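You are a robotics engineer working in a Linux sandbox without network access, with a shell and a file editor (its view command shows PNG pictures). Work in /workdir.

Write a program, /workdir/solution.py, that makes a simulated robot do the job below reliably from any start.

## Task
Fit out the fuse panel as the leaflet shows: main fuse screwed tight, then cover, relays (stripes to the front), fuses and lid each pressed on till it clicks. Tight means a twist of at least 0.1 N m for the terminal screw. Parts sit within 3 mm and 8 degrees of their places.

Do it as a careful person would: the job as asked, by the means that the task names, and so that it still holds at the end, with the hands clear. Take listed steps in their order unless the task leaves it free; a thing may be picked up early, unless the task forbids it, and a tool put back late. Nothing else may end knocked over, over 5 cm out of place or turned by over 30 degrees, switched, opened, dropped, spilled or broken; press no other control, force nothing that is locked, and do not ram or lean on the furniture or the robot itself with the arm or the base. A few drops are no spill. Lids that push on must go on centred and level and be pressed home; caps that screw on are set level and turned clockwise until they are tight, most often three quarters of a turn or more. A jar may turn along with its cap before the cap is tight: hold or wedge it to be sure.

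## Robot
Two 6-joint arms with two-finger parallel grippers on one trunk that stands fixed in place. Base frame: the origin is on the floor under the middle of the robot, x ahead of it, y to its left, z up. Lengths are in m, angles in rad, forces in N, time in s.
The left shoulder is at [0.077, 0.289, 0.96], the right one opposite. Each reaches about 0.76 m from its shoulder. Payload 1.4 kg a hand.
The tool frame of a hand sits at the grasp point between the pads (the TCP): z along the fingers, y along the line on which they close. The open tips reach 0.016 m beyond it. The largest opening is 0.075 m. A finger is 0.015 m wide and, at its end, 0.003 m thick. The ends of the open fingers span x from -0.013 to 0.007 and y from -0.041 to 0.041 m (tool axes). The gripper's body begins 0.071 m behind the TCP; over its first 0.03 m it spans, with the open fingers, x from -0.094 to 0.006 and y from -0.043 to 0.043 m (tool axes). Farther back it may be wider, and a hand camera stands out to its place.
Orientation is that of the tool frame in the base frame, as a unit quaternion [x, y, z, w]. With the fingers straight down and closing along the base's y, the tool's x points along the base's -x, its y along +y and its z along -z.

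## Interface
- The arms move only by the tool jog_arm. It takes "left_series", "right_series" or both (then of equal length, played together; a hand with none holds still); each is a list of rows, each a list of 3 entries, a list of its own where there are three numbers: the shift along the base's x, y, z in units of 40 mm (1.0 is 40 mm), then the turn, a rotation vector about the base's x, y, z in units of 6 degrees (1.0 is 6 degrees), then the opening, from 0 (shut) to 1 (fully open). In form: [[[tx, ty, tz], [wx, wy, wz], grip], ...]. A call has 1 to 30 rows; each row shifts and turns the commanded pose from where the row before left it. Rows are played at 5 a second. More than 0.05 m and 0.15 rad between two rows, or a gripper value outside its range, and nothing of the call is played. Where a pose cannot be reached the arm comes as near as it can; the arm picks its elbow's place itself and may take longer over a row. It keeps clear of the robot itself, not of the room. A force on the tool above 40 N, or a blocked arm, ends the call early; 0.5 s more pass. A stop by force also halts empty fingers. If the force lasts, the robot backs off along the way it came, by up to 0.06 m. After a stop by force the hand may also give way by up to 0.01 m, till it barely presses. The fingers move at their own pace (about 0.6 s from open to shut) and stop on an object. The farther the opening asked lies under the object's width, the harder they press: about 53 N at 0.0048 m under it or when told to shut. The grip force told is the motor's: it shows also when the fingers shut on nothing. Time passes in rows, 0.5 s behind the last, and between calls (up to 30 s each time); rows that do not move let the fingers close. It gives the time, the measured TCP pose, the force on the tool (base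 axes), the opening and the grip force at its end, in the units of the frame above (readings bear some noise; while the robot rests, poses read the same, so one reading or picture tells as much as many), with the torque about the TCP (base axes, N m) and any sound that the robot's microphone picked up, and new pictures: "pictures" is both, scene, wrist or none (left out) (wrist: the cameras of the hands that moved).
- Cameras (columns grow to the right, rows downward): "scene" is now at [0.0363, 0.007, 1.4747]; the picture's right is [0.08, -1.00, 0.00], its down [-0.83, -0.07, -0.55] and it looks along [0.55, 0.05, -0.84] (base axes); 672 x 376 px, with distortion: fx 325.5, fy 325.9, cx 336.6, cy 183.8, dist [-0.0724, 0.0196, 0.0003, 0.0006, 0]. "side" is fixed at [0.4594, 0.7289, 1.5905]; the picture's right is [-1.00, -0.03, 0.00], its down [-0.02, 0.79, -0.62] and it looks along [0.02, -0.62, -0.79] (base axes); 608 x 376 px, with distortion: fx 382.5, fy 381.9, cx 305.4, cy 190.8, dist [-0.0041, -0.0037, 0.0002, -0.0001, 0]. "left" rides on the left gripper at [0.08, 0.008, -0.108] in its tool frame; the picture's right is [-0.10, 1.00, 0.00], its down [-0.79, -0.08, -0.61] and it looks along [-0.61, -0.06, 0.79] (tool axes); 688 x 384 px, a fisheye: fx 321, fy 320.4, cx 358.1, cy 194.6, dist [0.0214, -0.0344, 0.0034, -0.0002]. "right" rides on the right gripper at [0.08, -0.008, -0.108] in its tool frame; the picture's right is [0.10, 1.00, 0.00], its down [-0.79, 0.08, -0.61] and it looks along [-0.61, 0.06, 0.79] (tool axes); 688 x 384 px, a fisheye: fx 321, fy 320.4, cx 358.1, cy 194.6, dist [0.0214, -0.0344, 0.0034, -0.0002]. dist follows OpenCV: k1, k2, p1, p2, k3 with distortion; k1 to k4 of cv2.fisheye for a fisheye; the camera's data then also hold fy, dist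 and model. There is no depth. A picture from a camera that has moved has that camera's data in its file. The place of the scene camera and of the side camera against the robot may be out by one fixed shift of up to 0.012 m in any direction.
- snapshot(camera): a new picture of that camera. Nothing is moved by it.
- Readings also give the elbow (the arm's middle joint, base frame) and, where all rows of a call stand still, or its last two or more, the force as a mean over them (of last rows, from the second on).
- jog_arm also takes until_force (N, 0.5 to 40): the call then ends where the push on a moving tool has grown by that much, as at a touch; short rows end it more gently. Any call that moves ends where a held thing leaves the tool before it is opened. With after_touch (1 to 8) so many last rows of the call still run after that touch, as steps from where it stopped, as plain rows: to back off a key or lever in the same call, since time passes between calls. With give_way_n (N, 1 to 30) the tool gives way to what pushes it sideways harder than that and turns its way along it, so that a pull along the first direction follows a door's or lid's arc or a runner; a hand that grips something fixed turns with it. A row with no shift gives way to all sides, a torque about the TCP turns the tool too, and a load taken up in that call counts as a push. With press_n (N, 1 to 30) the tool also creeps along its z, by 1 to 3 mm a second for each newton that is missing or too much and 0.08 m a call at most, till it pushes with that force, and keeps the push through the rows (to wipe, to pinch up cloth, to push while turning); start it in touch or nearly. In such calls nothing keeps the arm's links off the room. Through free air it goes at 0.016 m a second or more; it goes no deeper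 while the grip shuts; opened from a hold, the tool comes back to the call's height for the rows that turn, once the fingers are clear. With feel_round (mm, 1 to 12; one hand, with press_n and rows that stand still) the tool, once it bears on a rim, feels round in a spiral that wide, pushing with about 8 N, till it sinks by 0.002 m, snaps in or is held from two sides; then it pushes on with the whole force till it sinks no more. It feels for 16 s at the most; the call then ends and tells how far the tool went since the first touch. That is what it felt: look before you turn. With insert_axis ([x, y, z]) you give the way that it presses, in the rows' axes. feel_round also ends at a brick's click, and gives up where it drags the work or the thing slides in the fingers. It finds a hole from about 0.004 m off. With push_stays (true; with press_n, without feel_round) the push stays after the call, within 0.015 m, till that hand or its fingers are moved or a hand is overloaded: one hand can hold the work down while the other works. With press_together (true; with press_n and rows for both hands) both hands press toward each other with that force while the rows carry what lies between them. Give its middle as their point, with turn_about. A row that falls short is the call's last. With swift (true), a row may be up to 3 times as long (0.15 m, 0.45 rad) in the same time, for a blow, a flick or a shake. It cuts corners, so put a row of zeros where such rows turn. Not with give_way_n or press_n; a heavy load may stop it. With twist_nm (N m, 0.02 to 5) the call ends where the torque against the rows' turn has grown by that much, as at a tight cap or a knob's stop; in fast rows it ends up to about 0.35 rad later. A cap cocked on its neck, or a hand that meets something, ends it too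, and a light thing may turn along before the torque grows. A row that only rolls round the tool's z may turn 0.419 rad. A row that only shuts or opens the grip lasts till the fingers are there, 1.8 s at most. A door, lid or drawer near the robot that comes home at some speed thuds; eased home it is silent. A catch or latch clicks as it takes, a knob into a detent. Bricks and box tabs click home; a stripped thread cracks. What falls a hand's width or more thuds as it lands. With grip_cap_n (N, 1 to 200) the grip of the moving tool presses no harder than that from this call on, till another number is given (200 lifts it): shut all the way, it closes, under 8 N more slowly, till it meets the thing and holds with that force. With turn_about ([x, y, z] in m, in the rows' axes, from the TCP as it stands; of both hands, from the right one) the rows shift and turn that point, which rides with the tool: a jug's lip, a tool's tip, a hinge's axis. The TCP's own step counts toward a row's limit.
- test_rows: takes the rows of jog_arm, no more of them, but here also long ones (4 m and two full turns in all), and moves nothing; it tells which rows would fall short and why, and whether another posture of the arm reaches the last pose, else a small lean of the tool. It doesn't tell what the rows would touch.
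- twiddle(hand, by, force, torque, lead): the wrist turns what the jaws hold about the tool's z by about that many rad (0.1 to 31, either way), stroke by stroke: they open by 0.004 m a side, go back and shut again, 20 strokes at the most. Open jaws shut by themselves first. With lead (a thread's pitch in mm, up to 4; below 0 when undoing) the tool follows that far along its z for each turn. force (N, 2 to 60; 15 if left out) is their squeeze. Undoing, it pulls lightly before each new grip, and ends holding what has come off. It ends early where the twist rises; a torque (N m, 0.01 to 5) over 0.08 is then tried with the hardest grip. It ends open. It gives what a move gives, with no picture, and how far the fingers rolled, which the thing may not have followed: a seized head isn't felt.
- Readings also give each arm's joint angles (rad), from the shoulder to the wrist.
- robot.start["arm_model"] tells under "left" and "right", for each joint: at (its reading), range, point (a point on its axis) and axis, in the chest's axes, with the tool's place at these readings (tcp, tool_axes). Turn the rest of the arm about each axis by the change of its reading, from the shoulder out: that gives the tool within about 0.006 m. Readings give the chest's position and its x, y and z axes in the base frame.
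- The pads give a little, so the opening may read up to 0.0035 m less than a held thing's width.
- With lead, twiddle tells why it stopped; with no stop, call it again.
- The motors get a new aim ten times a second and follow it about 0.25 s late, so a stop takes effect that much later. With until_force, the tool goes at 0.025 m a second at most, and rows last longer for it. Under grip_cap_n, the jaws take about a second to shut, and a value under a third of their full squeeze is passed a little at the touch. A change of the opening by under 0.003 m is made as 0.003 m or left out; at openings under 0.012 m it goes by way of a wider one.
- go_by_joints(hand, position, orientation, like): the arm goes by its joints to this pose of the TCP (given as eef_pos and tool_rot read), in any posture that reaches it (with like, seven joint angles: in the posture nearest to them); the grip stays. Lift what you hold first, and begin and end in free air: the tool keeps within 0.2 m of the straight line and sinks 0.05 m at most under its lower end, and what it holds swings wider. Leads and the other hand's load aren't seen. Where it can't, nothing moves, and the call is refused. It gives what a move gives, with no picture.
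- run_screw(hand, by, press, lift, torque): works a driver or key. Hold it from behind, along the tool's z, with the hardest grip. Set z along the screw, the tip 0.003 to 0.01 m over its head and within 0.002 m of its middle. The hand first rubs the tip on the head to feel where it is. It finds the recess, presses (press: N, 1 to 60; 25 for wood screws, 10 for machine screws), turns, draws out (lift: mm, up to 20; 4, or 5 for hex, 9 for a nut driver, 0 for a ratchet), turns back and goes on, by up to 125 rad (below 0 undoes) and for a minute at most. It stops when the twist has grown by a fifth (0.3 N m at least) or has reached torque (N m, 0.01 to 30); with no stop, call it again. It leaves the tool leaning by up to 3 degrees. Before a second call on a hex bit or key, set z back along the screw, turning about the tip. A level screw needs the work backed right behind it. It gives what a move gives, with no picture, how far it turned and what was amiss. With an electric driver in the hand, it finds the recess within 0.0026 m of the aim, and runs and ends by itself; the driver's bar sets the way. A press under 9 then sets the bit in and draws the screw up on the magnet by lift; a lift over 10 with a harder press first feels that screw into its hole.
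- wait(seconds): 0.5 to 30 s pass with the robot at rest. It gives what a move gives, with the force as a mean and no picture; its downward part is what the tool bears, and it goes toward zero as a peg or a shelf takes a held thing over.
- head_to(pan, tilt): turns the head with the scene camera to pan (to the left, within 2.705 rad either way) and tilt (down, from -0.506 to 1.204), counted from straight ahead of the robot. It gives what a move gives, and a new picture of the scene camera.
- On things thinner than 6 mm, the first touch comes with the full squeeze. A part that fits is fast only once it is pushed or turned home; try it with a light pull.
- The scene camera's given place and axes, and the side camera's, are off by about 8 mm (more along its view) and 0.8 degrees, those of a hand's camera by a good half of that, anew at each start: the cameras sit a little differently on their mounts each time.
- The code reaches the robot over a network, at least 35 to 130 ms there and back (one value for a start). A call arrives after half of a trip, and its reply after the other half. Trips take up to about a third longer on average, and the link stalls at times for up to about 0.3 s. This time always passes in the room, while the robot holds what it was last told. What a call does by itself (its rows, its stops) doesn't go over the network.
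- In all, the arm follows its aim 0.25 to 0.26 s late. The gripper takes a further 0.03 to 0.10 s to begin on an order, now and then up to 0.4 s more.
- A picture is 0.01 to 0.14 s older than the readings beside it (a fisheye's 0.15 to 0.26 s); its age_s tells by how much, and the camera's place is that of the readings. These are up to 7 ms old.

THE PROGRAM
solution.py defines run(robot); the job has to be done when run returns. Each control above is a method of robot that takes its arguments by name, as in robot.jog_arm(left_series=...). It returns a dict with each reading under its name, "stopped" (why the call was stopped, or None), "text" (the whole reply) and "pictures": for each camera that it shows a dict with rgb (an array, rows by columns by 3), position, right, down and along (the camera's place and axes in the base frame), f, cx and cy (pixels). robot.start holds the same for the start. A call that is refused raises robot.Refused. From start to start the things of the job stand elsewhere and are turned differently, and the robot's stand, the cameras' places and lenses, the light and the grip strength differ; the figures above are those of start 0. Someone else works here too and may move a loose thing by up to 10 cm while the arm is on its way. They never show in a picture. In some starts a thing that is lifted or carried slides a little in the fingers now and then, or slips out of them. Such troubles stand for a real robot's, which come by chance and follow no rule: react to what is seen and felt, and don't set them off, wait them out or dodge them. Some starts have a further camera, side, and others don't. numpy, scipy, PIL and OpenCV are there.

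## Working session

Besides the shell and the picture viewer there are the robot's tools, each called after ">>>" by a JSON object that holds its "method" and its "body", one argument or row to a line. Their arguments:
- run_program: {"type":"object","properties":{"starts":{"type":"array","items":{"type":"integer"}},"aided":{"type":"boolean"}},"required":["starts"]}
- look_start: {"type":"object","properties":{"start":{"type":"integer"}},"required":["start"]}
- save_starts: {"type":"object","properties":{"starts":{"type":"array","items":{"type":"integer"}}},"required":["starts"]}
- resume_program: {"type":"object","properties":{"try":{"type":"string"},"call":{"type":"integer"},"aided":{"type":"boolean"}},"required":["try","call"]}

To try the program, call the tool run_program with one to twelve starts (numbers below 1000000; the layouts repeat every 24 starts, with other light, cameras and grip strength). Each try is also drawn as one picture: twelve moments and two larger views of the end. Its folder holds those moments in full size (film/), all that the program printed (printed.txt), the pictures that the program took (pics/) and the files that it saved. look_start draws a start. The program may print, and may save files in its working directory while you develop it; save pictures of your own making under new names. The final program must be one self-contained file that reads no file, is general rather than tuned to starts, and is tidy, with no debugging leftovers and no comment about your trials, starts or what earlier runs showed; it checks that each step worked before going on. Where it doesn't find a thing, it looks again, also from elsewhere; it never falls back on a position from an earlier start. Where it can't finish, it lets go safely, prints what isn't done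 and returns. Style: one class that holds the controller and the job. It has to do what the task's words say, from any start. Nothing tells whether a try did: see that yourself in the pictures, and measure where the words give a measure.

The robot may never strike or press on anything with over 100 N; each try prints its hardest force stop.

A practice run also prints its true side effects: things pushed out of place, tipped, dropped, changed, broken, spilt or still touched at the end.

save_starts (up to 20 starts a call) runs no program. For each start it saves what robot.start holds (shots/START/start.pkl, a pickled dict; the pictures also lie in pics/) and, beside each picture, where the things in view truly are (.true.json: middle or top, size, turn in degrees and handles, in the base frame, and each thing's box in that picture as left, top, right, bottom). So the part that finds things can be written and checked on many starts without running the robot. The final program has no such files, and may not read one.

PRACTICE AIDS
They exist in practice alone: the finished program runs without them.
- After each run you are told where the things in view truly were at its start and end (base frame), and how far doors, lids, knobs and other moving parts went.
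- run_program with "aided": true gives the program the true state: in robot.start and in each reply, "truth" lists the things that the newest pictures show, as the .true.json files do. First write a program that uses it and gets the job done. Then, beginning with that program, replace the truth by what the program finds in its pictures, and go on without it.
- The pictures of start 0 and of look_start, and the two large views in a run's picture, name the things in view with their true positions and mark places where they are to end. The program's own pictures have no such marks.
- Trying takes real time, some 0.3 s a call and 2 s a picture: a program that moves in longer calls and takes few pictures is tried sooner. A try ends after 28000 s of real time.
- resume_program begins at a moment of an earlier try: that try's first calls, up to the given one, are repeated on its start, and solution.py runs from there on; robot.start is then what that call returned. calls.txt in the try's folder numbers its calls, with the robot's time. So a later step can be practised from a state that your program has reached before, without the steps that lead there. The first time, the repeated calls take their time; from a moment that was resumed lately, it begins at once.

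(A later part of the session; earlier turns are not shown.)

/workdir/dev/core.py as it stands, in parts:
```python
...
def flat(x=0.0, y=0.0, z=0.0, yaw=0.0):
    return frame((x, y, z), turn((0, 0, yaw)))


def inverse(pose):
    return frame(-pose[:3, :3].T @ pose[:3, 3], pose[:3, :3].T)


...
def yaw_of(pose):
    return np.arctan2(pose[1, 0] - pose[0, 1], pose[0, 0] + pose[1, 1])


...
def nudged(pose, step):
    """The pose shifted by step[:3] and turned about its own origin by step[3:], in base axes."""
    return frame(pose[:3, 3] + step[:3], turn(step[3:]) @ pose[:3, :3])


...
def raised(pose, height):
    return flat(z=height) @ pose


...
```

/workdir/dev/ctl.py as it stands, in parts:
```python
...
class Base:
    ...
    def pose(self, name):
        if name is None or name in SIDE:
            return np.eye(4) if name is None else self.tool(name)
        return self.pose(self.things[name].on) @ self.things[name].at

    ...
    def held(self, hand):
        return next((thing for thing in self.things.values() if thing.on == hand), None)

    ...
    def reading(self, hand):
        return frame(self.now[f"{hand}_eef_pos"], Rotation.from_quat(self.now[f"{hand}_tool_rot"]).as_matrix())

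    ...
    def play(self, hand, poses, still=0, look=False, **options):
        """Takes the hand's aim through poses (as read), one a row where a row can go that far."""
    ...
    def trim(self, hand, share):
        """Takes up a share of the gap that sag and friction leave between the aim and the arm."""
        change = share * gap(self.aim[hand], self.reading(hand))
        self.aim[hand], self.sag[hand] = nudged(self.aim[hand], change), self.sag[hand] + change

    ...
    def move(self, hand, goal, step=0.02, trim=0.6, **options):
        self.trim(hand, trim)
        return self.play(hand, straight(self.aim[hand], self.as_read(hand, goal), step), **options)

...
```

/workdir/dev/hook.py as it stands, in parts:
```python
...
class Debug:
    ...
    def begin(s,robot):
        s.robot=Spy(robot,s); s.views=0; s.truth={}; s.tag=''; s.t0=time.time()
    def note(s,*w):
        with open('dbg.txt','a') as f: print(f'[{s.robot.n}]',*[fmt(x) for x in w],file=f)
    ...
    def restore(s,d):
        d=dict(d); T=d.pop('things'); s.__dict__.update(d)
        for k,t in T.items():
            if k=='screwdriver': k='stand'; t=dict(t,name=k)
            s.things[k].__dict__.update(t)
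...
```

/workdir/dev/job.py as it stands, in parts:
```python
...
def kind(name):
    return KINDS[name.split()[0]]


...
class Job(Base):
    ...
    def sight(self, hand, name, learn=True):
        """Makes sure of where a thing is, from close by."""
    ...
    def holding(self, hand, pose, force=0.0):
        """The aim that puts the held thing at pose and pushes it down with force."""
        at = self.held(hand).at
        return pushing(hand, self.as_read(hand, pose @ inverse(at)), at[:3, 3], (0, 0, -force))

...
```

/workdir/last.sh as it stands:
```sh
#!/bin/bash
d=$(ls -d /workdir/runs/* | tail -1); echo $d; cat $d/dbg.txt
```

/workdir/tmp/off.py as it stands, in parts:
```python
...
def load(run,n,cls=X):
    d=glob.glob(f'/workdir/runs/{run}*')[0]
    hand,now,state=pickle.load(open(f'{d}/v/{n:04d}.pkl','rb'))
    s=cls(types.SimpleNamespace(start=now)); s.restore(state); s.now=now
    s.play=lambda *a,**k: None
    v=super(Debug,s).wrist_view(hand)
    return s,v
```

```bash
cd /workdir; ./last.sh | grep -v locate | cut -c1-330
```

```text
/workdir/runs/033_start16
[131] fit fuse 03 0.78 36 [-0.39  0.20 -0.15] [-0.07  1.18 -0.06]
[133] fit fuse 03 0.78 36 [-0.02  0.04  0.04] [-0.09  0.09 -0.05]
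[135] TRIAL 0 0 hover [ 0.51  0.85 16.45] ([0.49, 0.092, 0.791], 3, 0.773) touch [ 1.14  0.33 12.93] [0.8, 0.4, 5.9] end [ 0.85  0.04 12.33] [0.1, 0.0, 9.6] ([0.49, 0.091, 0.788], 3, 0.769)
[137] fit fuse 03 0.74 34 [ 0.07 -0.04  0.05] [-0.08 -0.18 -0.03]
[139] TRIAL 1 0 hover [ 1.56 -0.46 17.22] ([0.491, 0.09, 0.792], 3, 0.774) touch [ 1.14 -0.42 12.54] [-1.1, 1.6, 5.2] end [ 1.04 -0.31 12.05] [1.1, -0.3, 10.1] ([0.491, 0.09, 0.788], 3, 0.77)
[141] fit fuse 03 0.76 35 [ 0.03  0.03 -0.00] [-0.08 -0.08 -0.06]
[143] TRIAL -1 0 hover [-0.72  0.34 17.90] ([0.489, 0.091, 0.792], 3, 0.774) touch [-0.97  0.25 10.86] [-1.7, 0.8, 1.5] end [-1.16  0.16  9.76] [-0.7, -0.3, 3.2] ([0.489, 0.091, 0.785], 3, 0.767)
[145] fit fuse 03 0.74 34 [-0.10 -0.05 -0.07] [-0.07  0.30 -0.02]
[147] TRIAL 0 1 hover [-0.54 -0.34 16.67] ([0.489, 0.09, 0.791], 3, 0.773) touch [-0.59  0.56 11.81] [0.4, 0.2, 0.3] end [-0.43  0.82 10.05] [0.3, -0.5, 3.4] ([0.489, 0.091, 0.785], 3, 0.767)
[149] fit fuse 03 0.67 31 [0.02 0.01 0.02] [-0.07 -0.04 -0.04]
[151] TRIAL 0 -1 hover [-0.38 -0.17 16.84] ([0.489, 0.091, 0.791], 3, 0.773) touch [-0.31 -0.64 12.07] [-3.0, 1.4, 1.1] end [-0.55 -0.64 11.48] [0.0, 0.0, 5.8] ([0.489, 0.09, 0.787], 2, 0.769)
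[153] fit fuse 03 0.76 35 [ 0.04 -0.03  0.01] [-0.07 -0.09 -0.05]
[155] TRIAL 2 0 hover [ 2.08 -1.67 17.36] ([0.492, 0.089, 0.792], 3, 0.774) touch [ 1.46 -0.53 12.67] [-1.1, -0.5, 3.5] end [ 1.27 -0.37 12.00] [-3.2, 1.0, 5.9] ([0.491, 0.09, 0.788], 3, 0.77)
[157] fit fuse 03 0.76 35 [0.04 0.03 0.03] [ 0.00 -0.08 -0.02]
[159] TRIAL -2 0 hover [-0.90  1.08 18.67] ([0.489, 0.092, 0.793], 3, 0.775) touch [-1.49 -0.07 11.42] [0.4, 0.5, 1.1] end [-1.25  0.14  9.72] [-0.4, 1.1, 3.8] ([0.488, 0.091, 0.785], 3, 0.767)
[161] fit fuse 03 0.67 31 [ 0.03 -0.09  0.01] [-0.06 -0.06 -0.01]
[163] TRIAL 0 0.50 hover [-0.43 -0.09 17.46] ([0.489, 0.091, 0.792], 3, 0.774) touch [-0.60 -0.51 11.67] [0.7, -0.7, 1.1] end [-1.10 -0.11 10.19] [-1.6, -1.3, 3.2] ([0.489, 0.091, 0.784], 3, 0.767)
[165] fit fuse 03 0.59 27 [0.03 0.04 0.01] [-0.02 -0.06  0.01]
[167] TRIAL 0 -0.50 hover [ 0.53 -0.76 17.82] ([0.49, 0.09, 0.792], 3, 0.774) touch [-0.31  0.42 11.39] [-1.6, 1.4, -0.2] end [-0.60  0.59 10.02] [-0.9, -0.2, 4.0] ([0.489, 0.091, 0.785], 3, 0.767)
[169] fit fuse 03 0.65 30 [-0.01 -0.05  0.03] [-0.06  0.05 -0.01]
[171] TRIAL 0 2 hover [-0.35  1.50 18.10] ([0.489, 0.092, 0.792], 3, 0.774) touch [ 0.35  1.56 12.51] [-0.3, -0.9, 4.7] end [ 0.15  1.47 12.11] [0.1, 0.2, 7.7] ([0.49, 0.092, 0.787], 3, 0.769)
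[173] fit fuse 03 0.57 26 [-0.00  0.01 -0.03] [-0.04  0.01  0.01]
[175] TRIAL 0 -2 hover [ 0.78 -1.22 17.44] ([0.49, 0.09, 0.792], 3, 0.774) touch [ 0.12 -2.16 13.06] [0.6, 1.1, 5.7] end [ 0.16 -1.78 12.57] [1.3, -0.8, 10.5] ([0.49, 0.089, 0.788], 3, 0.77)
[177] fit fuse 03 0.72 33 [-0.03  0.05 -0.02] [ 0.02  0.10 -0.00]
[179] TRIAL 0 0 hover [-0.78 -0.32 17.21] ([0.489, 0.09, 0.792], 3, 0.774) touch [-0.60 -0.62 11.56] [-2.0, 0.7, 2.9] end [-0.85  0.03  9.31] [-1.3, -0.3, 4.4] ([0.489, 0.091, 0.784], 2, 0.767)
[180] CHECKPOINT x call 180 t 294.70 real 172.84
```

```bash
cd /workdir; cat > solution.py <<'E'
import sys; sys.path.insert(0,'/workdir/dev')
from job import *
from hook import *
class X(Debug,Job): pass
def run(robot):
    s=X(robot); s.begin(robot)
    hand,now,state=pickle.load(open('/workdir/runs/032_start16/v/0130.pkl','rb')); at=state['things']['fuse 03']['at']
    hand,now,state=pickle.load(open('/workdir/runs/032_start16/v/0131.pkl','rb')); state.pop('truth',None); s.restore(state); s.robot.n=131
    try:
        s.things['fuse 03'].at=at
        s.sight(hand,'panel')
        name=s.held(hand).name; size=kind(name)
        seat=flat(0.024,0.081,0,0)
        place=s.pose('panel')@seat
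        def tr(): 
            t=[t for t in s.last_truth if t['name']=='yellow fuse' and t['centre'][1]<0.12][0]; return t['centre'],t['tilt'],t['foot_top_z'][0]
        def off(): return gap(np.eye(4), inverse(place) @ s.pose(name))[:3]/MM
        def F(): return s.now['left_contact_force']
        for mode in ('mine','builtin'):
          for dx,dy in ((2,0),(0,1.7),(-2,0),(0,-1.7),(1.5,1.5),(-1.5,-1.5))[:6 if mode=='mine' else 4]:
            p=place@flat(dx*MM,dy*MM)
            s.move(hand,raised(p,0.022)@inverse(s.things[name].at),0.01,trim=0)
            s.move(hand,raised(p,0.016)@inverse(s.things[name].at),0.003,trim=0.6,look=True)
            s.sight(hand,'panel'); a=off(); ta=tr(); t0=s.now['t']
            s.trim(hand,0.6)
            s.play(hand,[s.holding(hand,raised(p,h*MM)) for h in (14.5,13,11.5,10)])
            s.note('TRIAL',mode,dx,dy,'hover',a,ta,'touch',off(),F())
            if mode=='mine':
                for r0,r1 in ((0.8,1.8),(1.8,2.8),(2.8,3.8)):
                    ts=np.arange(1,13)/12
                    s.play(hand,[s.holding(hand,raised(p,9*MM)@flat((r0+(r1-r0)*t)*MM*np.cos(2*np.pi*t),(r0+(r1-r0)*t)*MM*np.sin(2*np.pi*t))) for t in ts])
                    s.note('    ring',r1,off(),F(),tr(),s.now['t']-t0)
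                    if off()[2]<10.5: break
            else:
                s.now=s.robot.jog_arm(left_series=[[[0,0,0],[0,0,0],0.0]]*2,press_n=5,feel_round=3,insert_axis=[0,0,-1])
                s.note('    felt',off(),F(),tr(),s.now['t']-t0)
                s.aim[hand]=nudged(s.reading(hand),s.sag[hand])
        s.move(hand,raised(place,0.022)@inverse(s.things[name].at),0.01,trim=0,look=True)
    except Exception: s.note(traceback.format_exc())
E
```

```text
(no output)
```

>>> {"method": "resume_program", "body": {
  "try": "032_start16",
  "call": 131,
  "aided": true
}}

```text
start 16: the program ran to its end; ended at 375 s after 46 calls; force stops 0; side effects: fuse is still touched; picture: runs/034_start16/film.png
truly, at the start (base frame, m): main fuse middle [0.581, -0.187, 0.763], turned -81.0 degrees; green fuse middle [0.44, 0.332, 0.771], turned -91.0 degrees; yellow fuse middle [0.393, 0.369, 0.771], turned -91.0 degrees; red fuse middle [0.391, 0.261, 0.771], turned -91.0 degrees; orange fuse middle [0.439, 0.296, 0.771], turned -91.0 degrees; blue fuse middle [0.392, 0.333, 0.771], turned -91.0 degrees; orange fuse middle [0.441, 0.368, 0.771], turned -91.0 degrees; yellow fuse middle [0.439, 0.26, 0.771], turned -91.0 degrees; green fuse middle [0.391, 0.297, 0.771], turned -91.0 degrees; blue relay middle [0.372, -0.259, 0.773], turned -172.0 degrees; white relay middle [0.312, -0.206, 0.773], turned -82.0 degrees; white relay middle [0.363, -0.199, 0.773], turned -82.0 degrees; brown relay middle [0.32, -0.266, 0.773], turned 8.0 degrees; terminal screw middle [0.611, -0.241, 0.76], turned -81.0 degrees; terminal cover middle [0.571, -0.374, 0.755], turned 52.0 degrees; fuse panel lid middle [0.555, 0.327, 0.772], turned -95.0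 degrees
truly, at the end (base frame, m): green fuse middle [0.489, 0.122, 0.775], turned -90.0 degrees; yellow fuse middle [0.393, 0.369, 0.771], turned -91.0 degrees; red fuse middle [0.391, 0.261, 0.771], turned -91.0 degrees; orange fuse middle [0.439, 0.296, 0.771], turned -91.0 degrees; blue fuse middle [0.392, 0.333, 0.771], turned -91.0 degrees; orange fuse middle [0.441, 0.368, 0.771], turned -91.0 degrees; yellow fuse middle [0.49, 0.086, 0.798], turned -91.0 degrees; green fuse middle [0.391, 0.297, 0.771], turned -91.0 degrees; blue relay middle [0.489, -0.014, 0.778], turned -91.0 degrees; white relay middle [0.441, -0.014, 0.778], turned -90.0 degrees; white relay middle [0.489, -0.06, 0.778], turned -90.0 degrees; brown relay middle [0.441, -0.06, 0.778], turned -90.0 degrees; terminal screw middle [0.568, -0.248, 0.76], turned -81.0 degrees; terminal screw middle [0.611, -0.241, 0.76], turned -81.0 degrees; terminal cover middle [0.465, -0.103, 0.785], turned 90.0 degrees; fuse panel lid middle [0.555, 0.327, 0.772], turned -95.0 degrees
```

```bash
cd /workdir; ./last.sh | grep -v locate | cut -c1-330
```

```text
/workdir/runs/034_start16
[134] TRIAL mine 2 0 hover [ 1.22 -0.42 15.80] ([0.49, 0.09, 0.791], 0, 0.774) touch [ 1.47  0.51 11.28] [-3.0, 1.8, 1.1]
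[135]     ring 1.80 [0.88 0.46 9.75] [-2.7, 0.6, 1.7] ([0.489, 0.091, 0.785], 0, 0.767) 4.60
[138] TRIAL mine 0 1.70 hover [-0.40  1.70 16.91] ([0.489, 0.093, 0.792], 0, 0.775) touch [-0.29  1.92 11.64] [0.2, -1.8, 5.9]
[139]     ring 1.80 [-0.10  2.19 11.27] [-3.1, 0.7, 4.3] ([0.489, 0.093, 0.787], 0, 0.77) 4.60
[140]     ring 2.80 [ 1.10  1.09 10.69] [-1.0, 0.1, 3.5] ([0.49, 0.092, 0.786], 0, 0.769) 7.60
[141]     ring 3.80 [0.81 1.15 9.24] [0.0, 0.2, 1.5] ([0.489, 0.091, 0.785], 0, 0.767) 10.60
[144] TRIAL mine -2 0 hover [-2.01  1.47 16.80] ([0.487, 0.092, 0.792], 0, 0.775) touch [-0.88 -0.09 10.80] [-0.1, 0.3, 0.2]
[145]     ring 1.80 [0.37 1.58 9.61] [1.2, -1.1, 2.1] ([0.489, 0.091, 0.785], 1, 0.767) 4.60
[148] TRIAL mine 0 -1.70 hover [-0.17 -2.55 17.44] ([0.489, 0.088, 0.793], 0, 0.775) touch [-1.04 -1.50 11.67] [-2.1, 0.1, 2.5]
[149]     ring 1.80 [-0.86 -1.49 11.58] [-1.4, 0.6, 3.0] ([0.488, 0.088, 0.787], 0, 0.77) 4.60
[150]     ring 2.80 [-0.28 -1.46 11.36] [-2.9, 0.9, 4.4] ([0.488, 0.088, 0.787], 0, 0.77) 7.50
[151]     ring 3.80 [ 1.33 -2.27 12.13] [-1.4, -1.2, 2.6] ([0.49, 0.087, 0.787], 0, 0.77) 10.50
[154] TRIAL mine 1.50 1.50 hover [ 0.49  1.45 16.17] ([0.489, 0.092, 0.791], 0, 0.774) touch [ 0.94  1.56 12.29] [0.2, 0.6, 0.1]
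[155]     ring 1.80 [ 1.24  1.90 10.74] [0.1, -0.1, 4.2] ([0.49, 0.092, 0.786], 0, 0.769) 4.60
[156]     ring 2.80 [ 1.43  1.88 10.25] [-0.9, -0.9, -0.1] ([0.49, 0.091, 0.786], 0, 0.768) 7.60
[159] TRIAL mine -1.50 -1.50 hover [-1.40 -0.71 18.46] ([0.488, 0.09, 0.794], 0, 0.776) touch [-1.42 -1.16 11.50] [0.7, 0.5, 3.0]
[160]     ring 1.80 [-0.33  0.36 10.08] [0.2, 0.7, 2.2] ([0.488, 0.091, 0.785], 1, 0.768) 4.60
[163] TRIAL builtin 2 0 hover [ 2.02 -0.80 17.31] ([0.491, 0.09, 0.792], 0, 0.775) touch [ 2.16 -0.34 12.21] [-0.1, -0.4, 0.8]
[164]    << jog_arm 309.60  the left tool went since the first touch: [-0.0001, -0.0005, -0.0001]
[164]     felt [ 1.08 -2.84 11.42] [1.9, 0.1, 6.2] ([0.491, 0.09, 0.787], 1, 0.77) 18.50
[167] TRIAL builtin 0 1.70 hover [-1.17 -1.95 17.43] ([0.488, 0.089, 0.793], 1, 0.775) touch [-0.46  0.28 10.98] [0.2, -0.1, 1.2]
[168]    << jog_arm 330.80  the left tool went since the first touch: [0.0, 0.0001, -0.005]
[168]     felt [0.15 0.93 3.20] [-1.7, -0.1, 5.2] ([0.489, 0.091, 0.779], 0, 0.762) 19.00
[171] TRIAL builtin -2 0 hover [-0.39  3.32 16.94] ([0.489, 0.094, 0.792], 1, 0.775) touch [-0.32  0.98 11.31] [-0.8, -0.9, 1.1]
[172]    << jog_arm 352.20  the left tool went since the first touch: [-0.0004, 0.0, -0.0054]
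[172]     felt [-0.44  0.20  3.46] [2.2, -0.7, 6.9] ([0.489, 0.091, 0.779], 1, 0.762) 19.10
[175] TRIAL builtin 0 -1.70 hover [ 0.50 -0.86 16.72] ([0.489, 0.09, 0.791], 0, 0.774) touch [ 0.78 -1.41 12.03] [-0.1, 0.7, 0.1]
[176]    << jog_arm 373.50  the left tool went since the first touch: [-0.0003, -0.0001, -0.005]
[176]     felt [-0.30 -0.43  3.10] [-0.9, 0.1, 7.9] ([0.489, 0.091, 0.779], 1, 0.761) 19.00
```

```bash
cd /workdir; sed -n 1,116p runs/032_start16/dbg.txt | grep -v "travel room\|CHECKP" | cut -c1-170; grep -v "travel room\|CHECKP" runs/026_start16/dbg.txt | sed -n '/===== 1 /,$p' | grep -v "locate" | cut -c1-170
```

```text
[24] ===== 5 cover 48.70 cpu 0.38
[25] locate cover 0.80 103 [-10.05   3.43  -1.70] [ 0.09  0.13 -1.58]
[25] pick cover right tilt 20.00 heading -37.59 margin 0.52
[26] locate cover 0.76 87 [ 0.72 -0.91 -0.76] [ 0.03  0.03 -0.48]
[27] locate cover 0.80 90 [ 0.90 -1.24 -0.19] [-0.05 -0.06  0.17]
[28] hold cover [-0.04  0.13  0.47] [0.14 0.06 0.08]
[29] shut t 57.60 tip [ 110.43 -386.63  -12.66] F [0.35 0.42 0.71] M [-0.01  0.05  0.02] open 28.50 53.00
[31] locate panel 0.87 332 [ 0.21 -0.97 -0.11] [-0.01  0.12 -0.06]
[31] fit cover 0.66 59 [0.22 0.17 0.47] [ 0.06 -0.19 -0.21]
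[31] off seat [-0.30  2.56 39.75] [ 0.36 -0.36 -0.32] F [ 0.60  0.50 -0.10] 62.90
[32] locate panel 0.89 336 [ 0.13 -0.70  0.03] [ 0.02  0.08 -0.09]
[32] fit cover 0.66 59 [ 0.00 -0.02 -0.00] [ 0.02  0.02 -0.06]
[32] off seat [-0.15 -0.35 20.84] [-0.20  0.23  0.02] F [ 0.80 -0.40 -0.50] 64.20
[33] off seat [ 1.03  0.45 12.42] [-0.08 -0.22  0.04] F [-0.20  0.30 -0.20] 66.00
[33] off seat [ 1.03  0.45 12.42] [-0.08 -0.22  0.04] F [-0.20  0.30 -0.20] 66.00
[34] off seat [ 1.75 -0.05  0.83] [ 0.07 -0.35 -0.16] F [-0.10 -0.60  0.70] 67.20
[35] off seat [ 0.60 -0.32 -2.11] [ 0.27 -0.11 -0.00] F [-2.80 -1.10 16.40] 68.70
[36] off seat [ 0.46  0.20 -2.68] [ 0.27 -0.22 -0.00] F [-1.50 -0.40 21.00] 70.00
[37]    << jog_arm 71.40  heard: snap
[37] off seat [-2.10 -0.89 -5.15] [0.03 0.22 0.06] F [ 0.60 -0.20 24.30] 71.40
[40] ===== 6 relay 0 74.30 cpu 2.68
[41] locate relay rack 0.83 501 [-5.15  0.61 -3.31] [-0.09  0.12  1.92]
[41] pick relay 01 right tilt 30.00 heading 7.88 margin 0.55
[42] locate relay rack 0.76 371 [ 0.45 -0.55 -1.61] [-0.00  0.30  0.03]
[43] locate relay rack 0.69 352 [ 0.41  0.37 -1.36] [-0.03  0.04  0.26]
[44] hold relay 01 [-0.84  0.21  1.41] [-0.02 -0.06 -0.01]
[45] shut t 82.90 tip [ -90.19 -267.83   10.49] F [-0.16  0.22  1.82] M [ 0.01  0.07 -0.06] open 27.00 53.30
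[47] locate panel 0.79 186 [0.10 1.47 0.50] [-0.07 -0.08 -0.07]
[47] fit relay 01 0.66 56 [-0.28 -0.12  1.65] [-0.64  0.07 -0.06]
[47] off seat [-0.78 -1.63 33.49] [-0.70  0.29 -0.35] F [ 0.60 -0.70  0.40] 88.90
[48] locate panel 0.77 163 [-0.14  2.13  0.68] [-0.05 -0.03  0.01]
[48] fit relay 01 0.69 59 [ 0.01  0.03 -0.06] [-0.07  0.01 -0.00]
[48] off seat [-0.58 -0.46 14.10] [-0.38  0.01 -0.41] F [-0.40 -0.20  0.50] 90.20
[49] off seat [-0.01 -1.86  7.65] [-0.23  0.24 -0.08] F [ 0.20 -0.40  4.90] 92.00
[49] off seat [-0.01 -1.86  7.65] [-0.23  0.24 -0.08] F [ 0.20 -0.40  4.90] 92.00
[50] off seat [-0.96 -0.47  5.44] [ 0.21  0.32 -0.05] F [-0.20 -1.30  7.80] 93.20
[51] off seat [-1.65 -1.74  0.79] [ 0.11  0.97 -0.28] F [-2.10 -4.40 19.70] 94.60
[52]    << jog_arm 96.00  heard: snap
[52] off seat [-2.09 -2.07 -2.69] [ 0.04  0.93 -0.46] F [-0.40 -2.80 19.20] 96.00
[55] ===== 7 relay 1 98.90 cpu 5.63
[55] pick relay 00 right tilt 20.00 heading 8.19 margin 0.78
[56] locate relay rack 0.75 237 [-0.31 -1.12  0.16] [ 0.05  0.11 -0.48]
[57] locate relay rack 0.72 272 [ 0.21  0.54 -0.21] [ 0.06  0.08 -0.03]
[58] hold relay 00 [ 0.55 -1.22 -0.25] [0.16 0.23 0.15]
[59] shut t 106.60 tip [-100.09 -210.15   11.05] F [0.78 0.57 2.84] M [-0.06  0.06 -0.01] open 27.00 52.70
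[61] locate panel 0.81 400 [ 0.47 -0.61  0.25] [0.17 0.26 0.00]
[61] fit relay 00 0.73 61 [-0.56  0.05  0.44] [ 0.02  1.52 -0.00]
[61] off seat [-2.71 -0.25 33.93] [ 0.25  1.79 -0.04] F [0.10 0.10 0.00] 111.20
[62] locate panel 0.78 379 [-0.35  0.70  0.16] [0.16 0.28 0.19]
[62] fit relay 00 0.74 62 [-0.10  0.12 -0.03] [ 0.04  0.27 -0.03]
[62] off seat [ 0.08 -1.35 15.14] [ 0.04  0.27 -0.20] F [ 0.10 -0.20  0.70] 112.60
[63] off seat [-1.46 -0.09  6.52] [-0.13  0.16  0.11] F [-1.40 -1.30  6.40] 114.50
[63] off seat [-1.46 -0.09  6.52] [-0.13  0.16  0.11] F [-1.40 -1.30  6.40] 114.50
[64] off seat [-1.07 -1.02  4.78] [-0.11  0.05 -0.01] F [-1.70 -0.30 10.70] 115.60
[65] off seat [-1.99 -1.81 -0.13] [-0.46  0.50  0.03] F [-2.10 -1.80 20.20] 117.00
[66]    << jog_arm 118.40  heard: snap
[66] off seat [-2.81 -1.24 -3.03] [-0.62  0.39  0.23] F [-0.50  0.30 21.70] 118.40
[69] ===== 8 relay 2 121.10 cpu 7.60
[69] pick relay 10 right tilt 15.00 heading 7.67 margin 0.66
[70] locate relay rack 0.67 294 [-0.10  0.03 -0.58] [ 0.03 -0.01 -0.09]
[71] locate relay rack 0.61 262 [ 0.67 -0.08 -0.66] [ 0.12 -0.01 -0.03]
[72] hold relay 10 [-0.27  0.30  0.25] [-0.12 -0.10 -0.20]
[73] shut t 128.10 tip [-150.56 -216.54   10.34] F [0.23 0.08 0.20] M [ 0.01 -0.02  0.01] open 27.00 53.10
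[75] locate panel 0.78 461 [-0.03 -0.25 -0.79] [ 0.08  0.08 -0.17]
[75] fit relay 10 0.80 69 [-0.39  0.16  0.28] [ 0.03  1.04 -0.03]
[75] off seat [-0.47  2.71 33.23] [0.09 0.78 0.12] F [-2.50 -1.20  0.10] 133.20
[76] locate panel 0.67 391 [ 1.28 -1.36 -0.11] [-0.22 -0.02 -0.09]
[76] fit relay 10 0.79 68 [-0.04 -0.11  0.19] [-0.03 -0.23  0.02]
[76] off seat [-0.74  1.07 14.35] [ 0.15 -0.06 -0.08] F [ 2.30  1.20 -0.10] 134.60
[77] off seat [-0.78  0.37  5.87] [ 0.39  0.06 -0.16] F [-0.50  0.00  4.90] 136.40
[77] off seat [-0.78  0.37  5.87] [ 0.39  0.06 -0.16] F [-0.50  0.00  4.90] 136.40
[78] off seat [-0.86  0.17  4.67] [ 0.39  0.06 -0.16] F [-1.20  1.10  6.50] 137.60
[79]    << jog_arm 139.00  heard: snap
[79] off seat [-1.90  0.09 -2.19] [ 0.39  0.28 -0.15] F [-1.30 -0.30 12.80] 139.00
[82] ===== 9 relay 3 141.90 cpu 9.93
[82] pick relay 11 right tilt 15.00 heading 97.56 margin 0.40
[83] locate relay rack 0.79 251 [-0.03  0.30 -0.22] [-0.07 -0.07  0.22]
[84] locate relay rack 0.72 222 [ 0.29  1.00 -0.47] [-0.08 -0.12  0.08]
[85] hold relay 11 [ 0.38 -0.46  1.33] [ 0.15 -0.21 -0.14]
[86] shut t 150.50 tip [-143.47 -274.07    9.43] F [ 0.04 -0.04  0.01] M [-0.03 -0.01 -0.01] open 27.00 53.50
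[88] locate panel 0.73 456 [-1.04 -0.08 -0.62] [-0.05  0.15  0.05]
[88] fit relay 11 0.77 66 [-1.14 -0.11  0.02] [0.02 3.44 0.01]
[88] off seat [-0.72  0.76 32.90] [-0.07  3.64  0.42] F [0.80 1.30 0.40] 157.10
[89] locate panel 0.74 456 [-0.52  1.29  0.59] [0.11 0.13 0.13]
[89] fit relay 11 0.76 65 [-0.20  0.01  0.00] [-0.04  0.66  0.03]
[89] off seat [-1.30 -0.43 13.04] [-0.27  0.88 -0.04] F [1.70 0.10 0.00] 158.60
[90] off seat [-0.93 -1.38  6.82] [ 0.20  0.31 -0.06] F [-0.60 -0.30  5.00] 160.40
[90] off seat [-0.93 -1.38  6.82] [ 0.20  0.31 -0.06] F [-0.60 -0.30  5.00] 160.40
[91] off seat [-0.95 -1.70  4.46] [0.17 0.20 0.05] F [-2.30 -1.30  9.60] 161.60
[92] off seat [-2.22 -1.67  1.74] [-0.06  0.42  0.12] F [-3.40 -2.40 20.20] 163.00
[93] off seat [-2.99 -1.86 -0.04] [0.18 0.20 0.05] F [-1.10 -1.50 24.50] 164.40
[94] off seat [-4.70 -3.36 -1.99] [-0.26  0.75 -0.04] F [-0.90 -1.00 28.10] 165.70
[98] locate panel 0.74 524 [ 0.07 -0.47  0.41] [0.03 0.14 0.02]
[100] tips t 172.60 tip [-18.85 -68.10  31.31] F [-1.80 -0.90 12.80] M [ 0.04 -0.02  0.00] open 0.00 40.90
[101] tips t 173.70 tip [-17.00 -68.00  29.25] F [-1.00 -0.50 22.20] M [ 0.03 -0.02 -0.03] open 0.00 40.70
[102] tips t 174.90 tip [-19.09 -69.70  25.60] F [-2.00 -1.00 27.20] M [ 0.06 -0.04 -0.01] open 0.00 40.80
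[103] tips t 176.10 tip [-20.32 -70.63  21.93] F [-2.60 -0.40 27.00] M [ 0.09 -0.11 -0.06] open 0.00 40.30
[104]    << jog_arm 177.20  heard: snap
[104] tips t 177.20 tip [-21.65 -71.38  19.38] F [-1.40 -1.50 27.60] M [ 0.08 -0.07 -0.02] open 0.00 40.30
[6] ===== 1 main fuse 9.80 cpu 2.62
[12] fit main fuse 0.81 123 [ 0.59  0.87 -0.13] [-0.07 -0.44 -0.34]
[12] pick main fuse right tilt 25.00 heading 8.95 margin 0.66
[13] fit main fuse 0.78 126 [ 0.31 -0.82 -0.01] [-0.04  0.65 -0.61]
[14] fit main fuse 0.73 99 [-0.01 -0.07 -0.27] [0.04 0.22 0.48]
[15] hold main fuse [0.18 0.41 0.97] [0.08 0.38 0.08]
[16] shut t 33.70 tip [ 117.83 -195.79   -7.28] F [1.92 0.48 0.31] M [ 0.02  0.03 -0.01] open 17.90 53.40
[18] fit main fuse 0.69 72 [ 0.01 -0.24  2.14] [-0.01  0.63  0.03]
[18] off seat [-0.27  0.50 26.56] [-0.01  0.88  0.47] F [ 0.10  0.10 -0.30] 37.50
[19] fit main fuse 0.66 71 [ 0.04  0.19 -0.20] [ 0.03 -0.37 -0.01]
[19] off seat [1.21 0.15 7.61] [ 0.17 -0.36 -0.19] F [ 0.00 -0.20 -0.50] 39.00
[20] off seat [0.53 1.00 0.10] [-0.07 -0.36 -0.14] F [0.40 0.20 7.10] 40.80
[22] off seat [0.59 0.69 0.04] [-0.07 -0.14 -0.14] F [-0.40 -0.10  3.80] 46.80
[24] ===== 2 screw 0 48.70 cpu 7.05
[24] pick screw 0 right tilt 30.00 heading 9.31 margin 0.63
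[27] hold screw 0 [-1.37 -0.08 -0.74] [-0.22 -0.23 -0.27]
[28] shut t 57.00 tip [ 151.69 -248.70   -1.42] F [0.08 0.00 0.29] M [-0.01  0.04  0.03] open 9.50 52.70
[30] off seat [-0.76  1.18 27.23] [0.00 0.28 0.14] F [-1.20 -0.80  0.30] 61.70
[31] off seat [-0.39  0.75 10.03] [-0.00  0.13  0.05] F [-2.00 -1.10 -0.20] 63.00
[32] off seat [ 0.44  0.92 -1.40] [-0.00  0.12  0.05] F [-3.80 -1.50  1.80] 64.70
[32] off seat [ 0.44  0.92 -1.40] [-0.00  0.12  0.05] F [-3.80 -1.50  1.80] 64.70
[32] start turn 56
[33] off seat [ 1.61 -0.01 -0.22] [ -0.19  -0.30 -55.92] F [-3.60 -1.60  2.30] 67.00
[35] ===== 3 screw 1 69.00 cpu 10.66
[35] pick screw 1 right tilt 20.00 heading 8.96 margin 0.59
[38] hold screw 1 [0.52 0.27 1.07] [-0.11 -0.00 -0.11]
[39] shut t 78.60 tip [ 108.98 -253.88   -5.20] F [-1.16 -0.24 -0.10] M [-0.02 -0.05 -0.03] open 9.50 52.60
[41] off seat [-1.30  1.60 27.27] [ 0.34 -0.13  0.44] F [-0.90  0.90  1.00] 83.00
[42] off seat [-1.25 -0.65 10.49] [ 0.29 -0.07  0.15] F [-0.20  0.60  0.90] 84.30
[43] off seat [ 0.39  1.22 -0.22] [ 0.17 -0.18  0.24] F [0.10 0.20 0.50] 86.10
[43] off seat [ 0.39  1.22 -0.22] [ 0.17 -0.18  0.24] F [0.10 0.20 0.50] 86.10
[43] start turn 8
[44] off seat [ 0.55  1.57 -2.03] [ 0.55  0.37 -7.77] F [-0.90 -0.40 -0.40] 87.10
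[46] ===== 4 tightening 93.60 cpu 14.09
```

```bash
cd /workdir; cat > solution.py <<'E'
import sys; sys.path.insert(0,'/workdir/dev')
from job import *
from hook import *
class X(Debug,Job): pass
def run(robot):
    s=X(robot); s.begin(robot)
    hand,now,state=pickle.load(open('/workdir/runs/026_start16/v/0019.pkl','rb')); state.pop('truth',None); s.restore(state); s.robot.n=19
    try:
        s.sight(hand,'panel')
        name=s.held(hand).name; size=kind(name)
        seat=flat(0,-113*MM,14.3*MM,0)
        place=s.pose('panel')@seat
        if abs(yaw_of(inverse(place)@s.pose(name)))>1: place=place@flat(yaw=np.pi)
        def tr(): 
            t=[t for t in s.last_truth if t['name']=='main fuse'][0]; return t['centre'],t['tilt'],t['foot_top_z'][0]
        def off(): return gap(np.eye(4), inverse(place) @ s.pose(name))[:3]/MM
        def F(): return s.now[hand+'_contact_force']
        for dx,dy in ((0,0),(1.5,0),(-1.5,0),(0,1.2),(0,-1.2),(3,0),(-3,0),(0,2.2),(0,-2.2),(0,0)):
            p=place@flat(dx*MM,dy*MM)
            s.move(hand,raised(p,0.012)@inverse(s.things[name].at),0.01,trim=0)
            s.move(hand,raised(p,0.006)@inverse(s.things[name].at),0.003,trim=0.6,look=True)
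            s.sight(hand,'panel'); a=off(); ta=tr(); t0=s.now['t']
            s.trim(hand,0.6)
            s.play(hand,[s.holding(hand,raised(p,h*MM)) for h in (4.5,3,1.5,0,-1.5,-3)])
            s.note('TRIAL',dx,dy,'hover',a,ta,'touch',off(),F(),tr())
        s.play(hand,[],look=True); s.sight(hand,'panel',learn=False); s.note(off())
    except Exception: s.note(traceback.format_exc())
E
```

```text
(no output)
```

>>> {"method": "resume_program", "body": {
  "try": "026_start16",
  "call": 19,
  "aided": true
}}

```text
start 16: the program ran to its end; ended at 81 s after 31 calls; force stops 0; side effects: main fuse is still touched; picture: runs/035_start16/film.png
truly, at the start (base frame, m): main fuse middle [0.581, -0.187, 0.763], turned -81.0 degrees; green fuse middle [0.44, 0.332, 0.771], turned -91.0 degrees; yellow fuse middle [0.393, 0.369, 0.771], turned -91.0 degrees; red fuse middle [0.391, 0.261, 0.771], turned -91.0 degrees; orange fuse middle [0.439, 0.296, 0.771], turned -91.0 degrees; blue fuse middle [0.392, 0.333, 0.771], turned -91.0 degrees; orange fuse middle [0.441, 0.368, 0.771], turned -91.0 degrees; yellow fuse middle [0.439, 0.26, 0.771], turned -91.0 degrees; green fuse middle [0.391, 0.297, 0.771], turned -91.0 degrees; blue relay middle [0.372, -0.259, 0.773], turned -172.0 degrees; white relay middle [0.312, -0.206, 0.773], turned -82.0 degrees; white relay middle [0.363, -0.199, 0.773], turned -82.0 degrees; brown relay middle [0.32, -0.266, 0.773], turned 8.0 degrees; terminal screw middle [0.611, -0.241, 0.76], turned -81.0 degrees; terminal cover middle [0.571, -0.374, 0.755], turned 52.0 degrees; fuse panel lid middle [0.555, 0.327, 0.772], turned -95.0 degrees
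truly, at the end (base frame, m): main fuse middle [0.465, -0.103, 0.788], turned -90.0 degrees; green fuse middle [0.44, 0.332, 0.771], turned -91.0 degrees; yellow fuse middle [0.393, 0.369, 0.771], turned -91.0 degrees; red fuse middle [0.391, 0.261, 0.771], turned -91.0 degrees; orange fuse middle [0.439, 0.296, 0.771], turned -91.0 degrees; blue fuse middle [0.392, 0.333, 0.771], turned -91.0 degrees; orange fuse middle [0.441, 0.368, 0.771], turned -91.0 degrees; yellow fuse middle [0.439, 0.26, 0.771], turned -91.0 degrees; green fuse middle [0.391, 0.297, 0.771], turned -91.0 degrees; blue relay middle [0.372, -0.259, 0.773], turned -172.0 degrees; white relay middle [0.312, -0.206, 0.773], turned -82.0 degrees; white relay middle [0.363, -0.199, 0.773], turned -82.0 degrees; brown relay middle [0.32, -0.266, 0.773], turned 8.0 degrees; terminal screw middle [0.568, -0.248, 0.76], turned -81.0 degrees; terminal screw middle [0.611, -0.241, 0.76], turned -81.0 degrees; terminal cover middle [0.571, -0.374, 0.755], turned 52.0 degrees
```

```bash
cd /workdir; ./last.sh | grep -v locate | cut -c1-330
```

```text
/workdir/runs/035_start16
[22] TRIAL 0 0 hover [ 0.22 -1.50  8.46] ([0.465, -0.104, 0.796], 1, 0.788) touch [ 0.28 -0.50 -0.01] [-1.5, -1.1, 6.8] ([0.465, -0.103, 0.788], 1, 0.78)
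[25] TRIAL 1.50 0 hover [0.97 0.07 7.20] ([0.465, -0.103, 0.795], 1, 0.787) touch [0.93 0.06 1.31] [-3.1, -1.1, 9.6] ([0.466, -0.103, 0.79], 1, 0.782)
[28] TRIAL -1.50 0 hover [-0.60  0.08  7.86] ([0.464, -0.103, 0.796], 1, 0.787) touch [-0.18 -0.08  0.41] [-1.2, -1.2, 3.6] ([0.465, -0.103, 0.788], 1, 0.78)
[31] TRIAL 0 1.20 hover [-0.55  1.08  7.46] ([0.464, -0.102, 0.795], 1, 0.787) touch [-0.76  1.51  2.76] [-0.2, -1.4, 14.1] ([0.464, -0.101, 0.792], 1, 0.784)
[34] TRIAL 0 -1.20 hover [-0.70  0.50  7.74] ([0.464, -0.102, 0.796], 1, 0.788) touch [ 0.21 -0.25 -0.76] [-0.1, 1.0, 7.5] ([0.465, -0.103, 0.788], 1, 0.78)
[37] TRIAL 3 0 hover [3.44 0.84 7.69] ([0.468, -0.102, 0.796], 0, 0.788) touch [6.73 1.74 5.60] [-5.5, -1.7, 16.2] ([0.472, -0.101, 0.795], 1, 0.787)
[40] TRIAL -3 0 hover [-2.27 -1.74  7.82] ([0.462, -0.104, 0.796], 0, 0.788) touch [-0.40  0.34  0.13] [0.6, -0.7, 5.6] ([0.465, -0.103, 0.788], 1, 0.78)
[43] TRIAL 0 2.20 hover [-0.36  1.02  6.46] ([0.464, -0.102, 0.794], 1, 0.787) touch [-0.73  3.47  2.52] [-0.5, -0.8, 13.6] ([0.464, -0.099, 0.792], 0, 0.784)
[46] TRIAL 0 -2.20 hover [-1.52  0.40  7.50] ([0.463, -0.102, 0.795], 0, 0.788) touch [ 1.21 -1.05  1.52] [-3.9, 0.7, 12.4] ([0.466, -0.104, 0.791], 0, 0.783)
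[49] TRIAL 0 0 hover [ 0.77 -1.05  6.49] ([0.465, -0.104, 0.794], 0, 0.787) touch [ 0.45 -0.17 -0.61] [-1.8, -1.8, 2.5] ([0.465, -0.103, 0.788], 0, 0.78)
[50] [ 0.53  0.16 -0.12]
```

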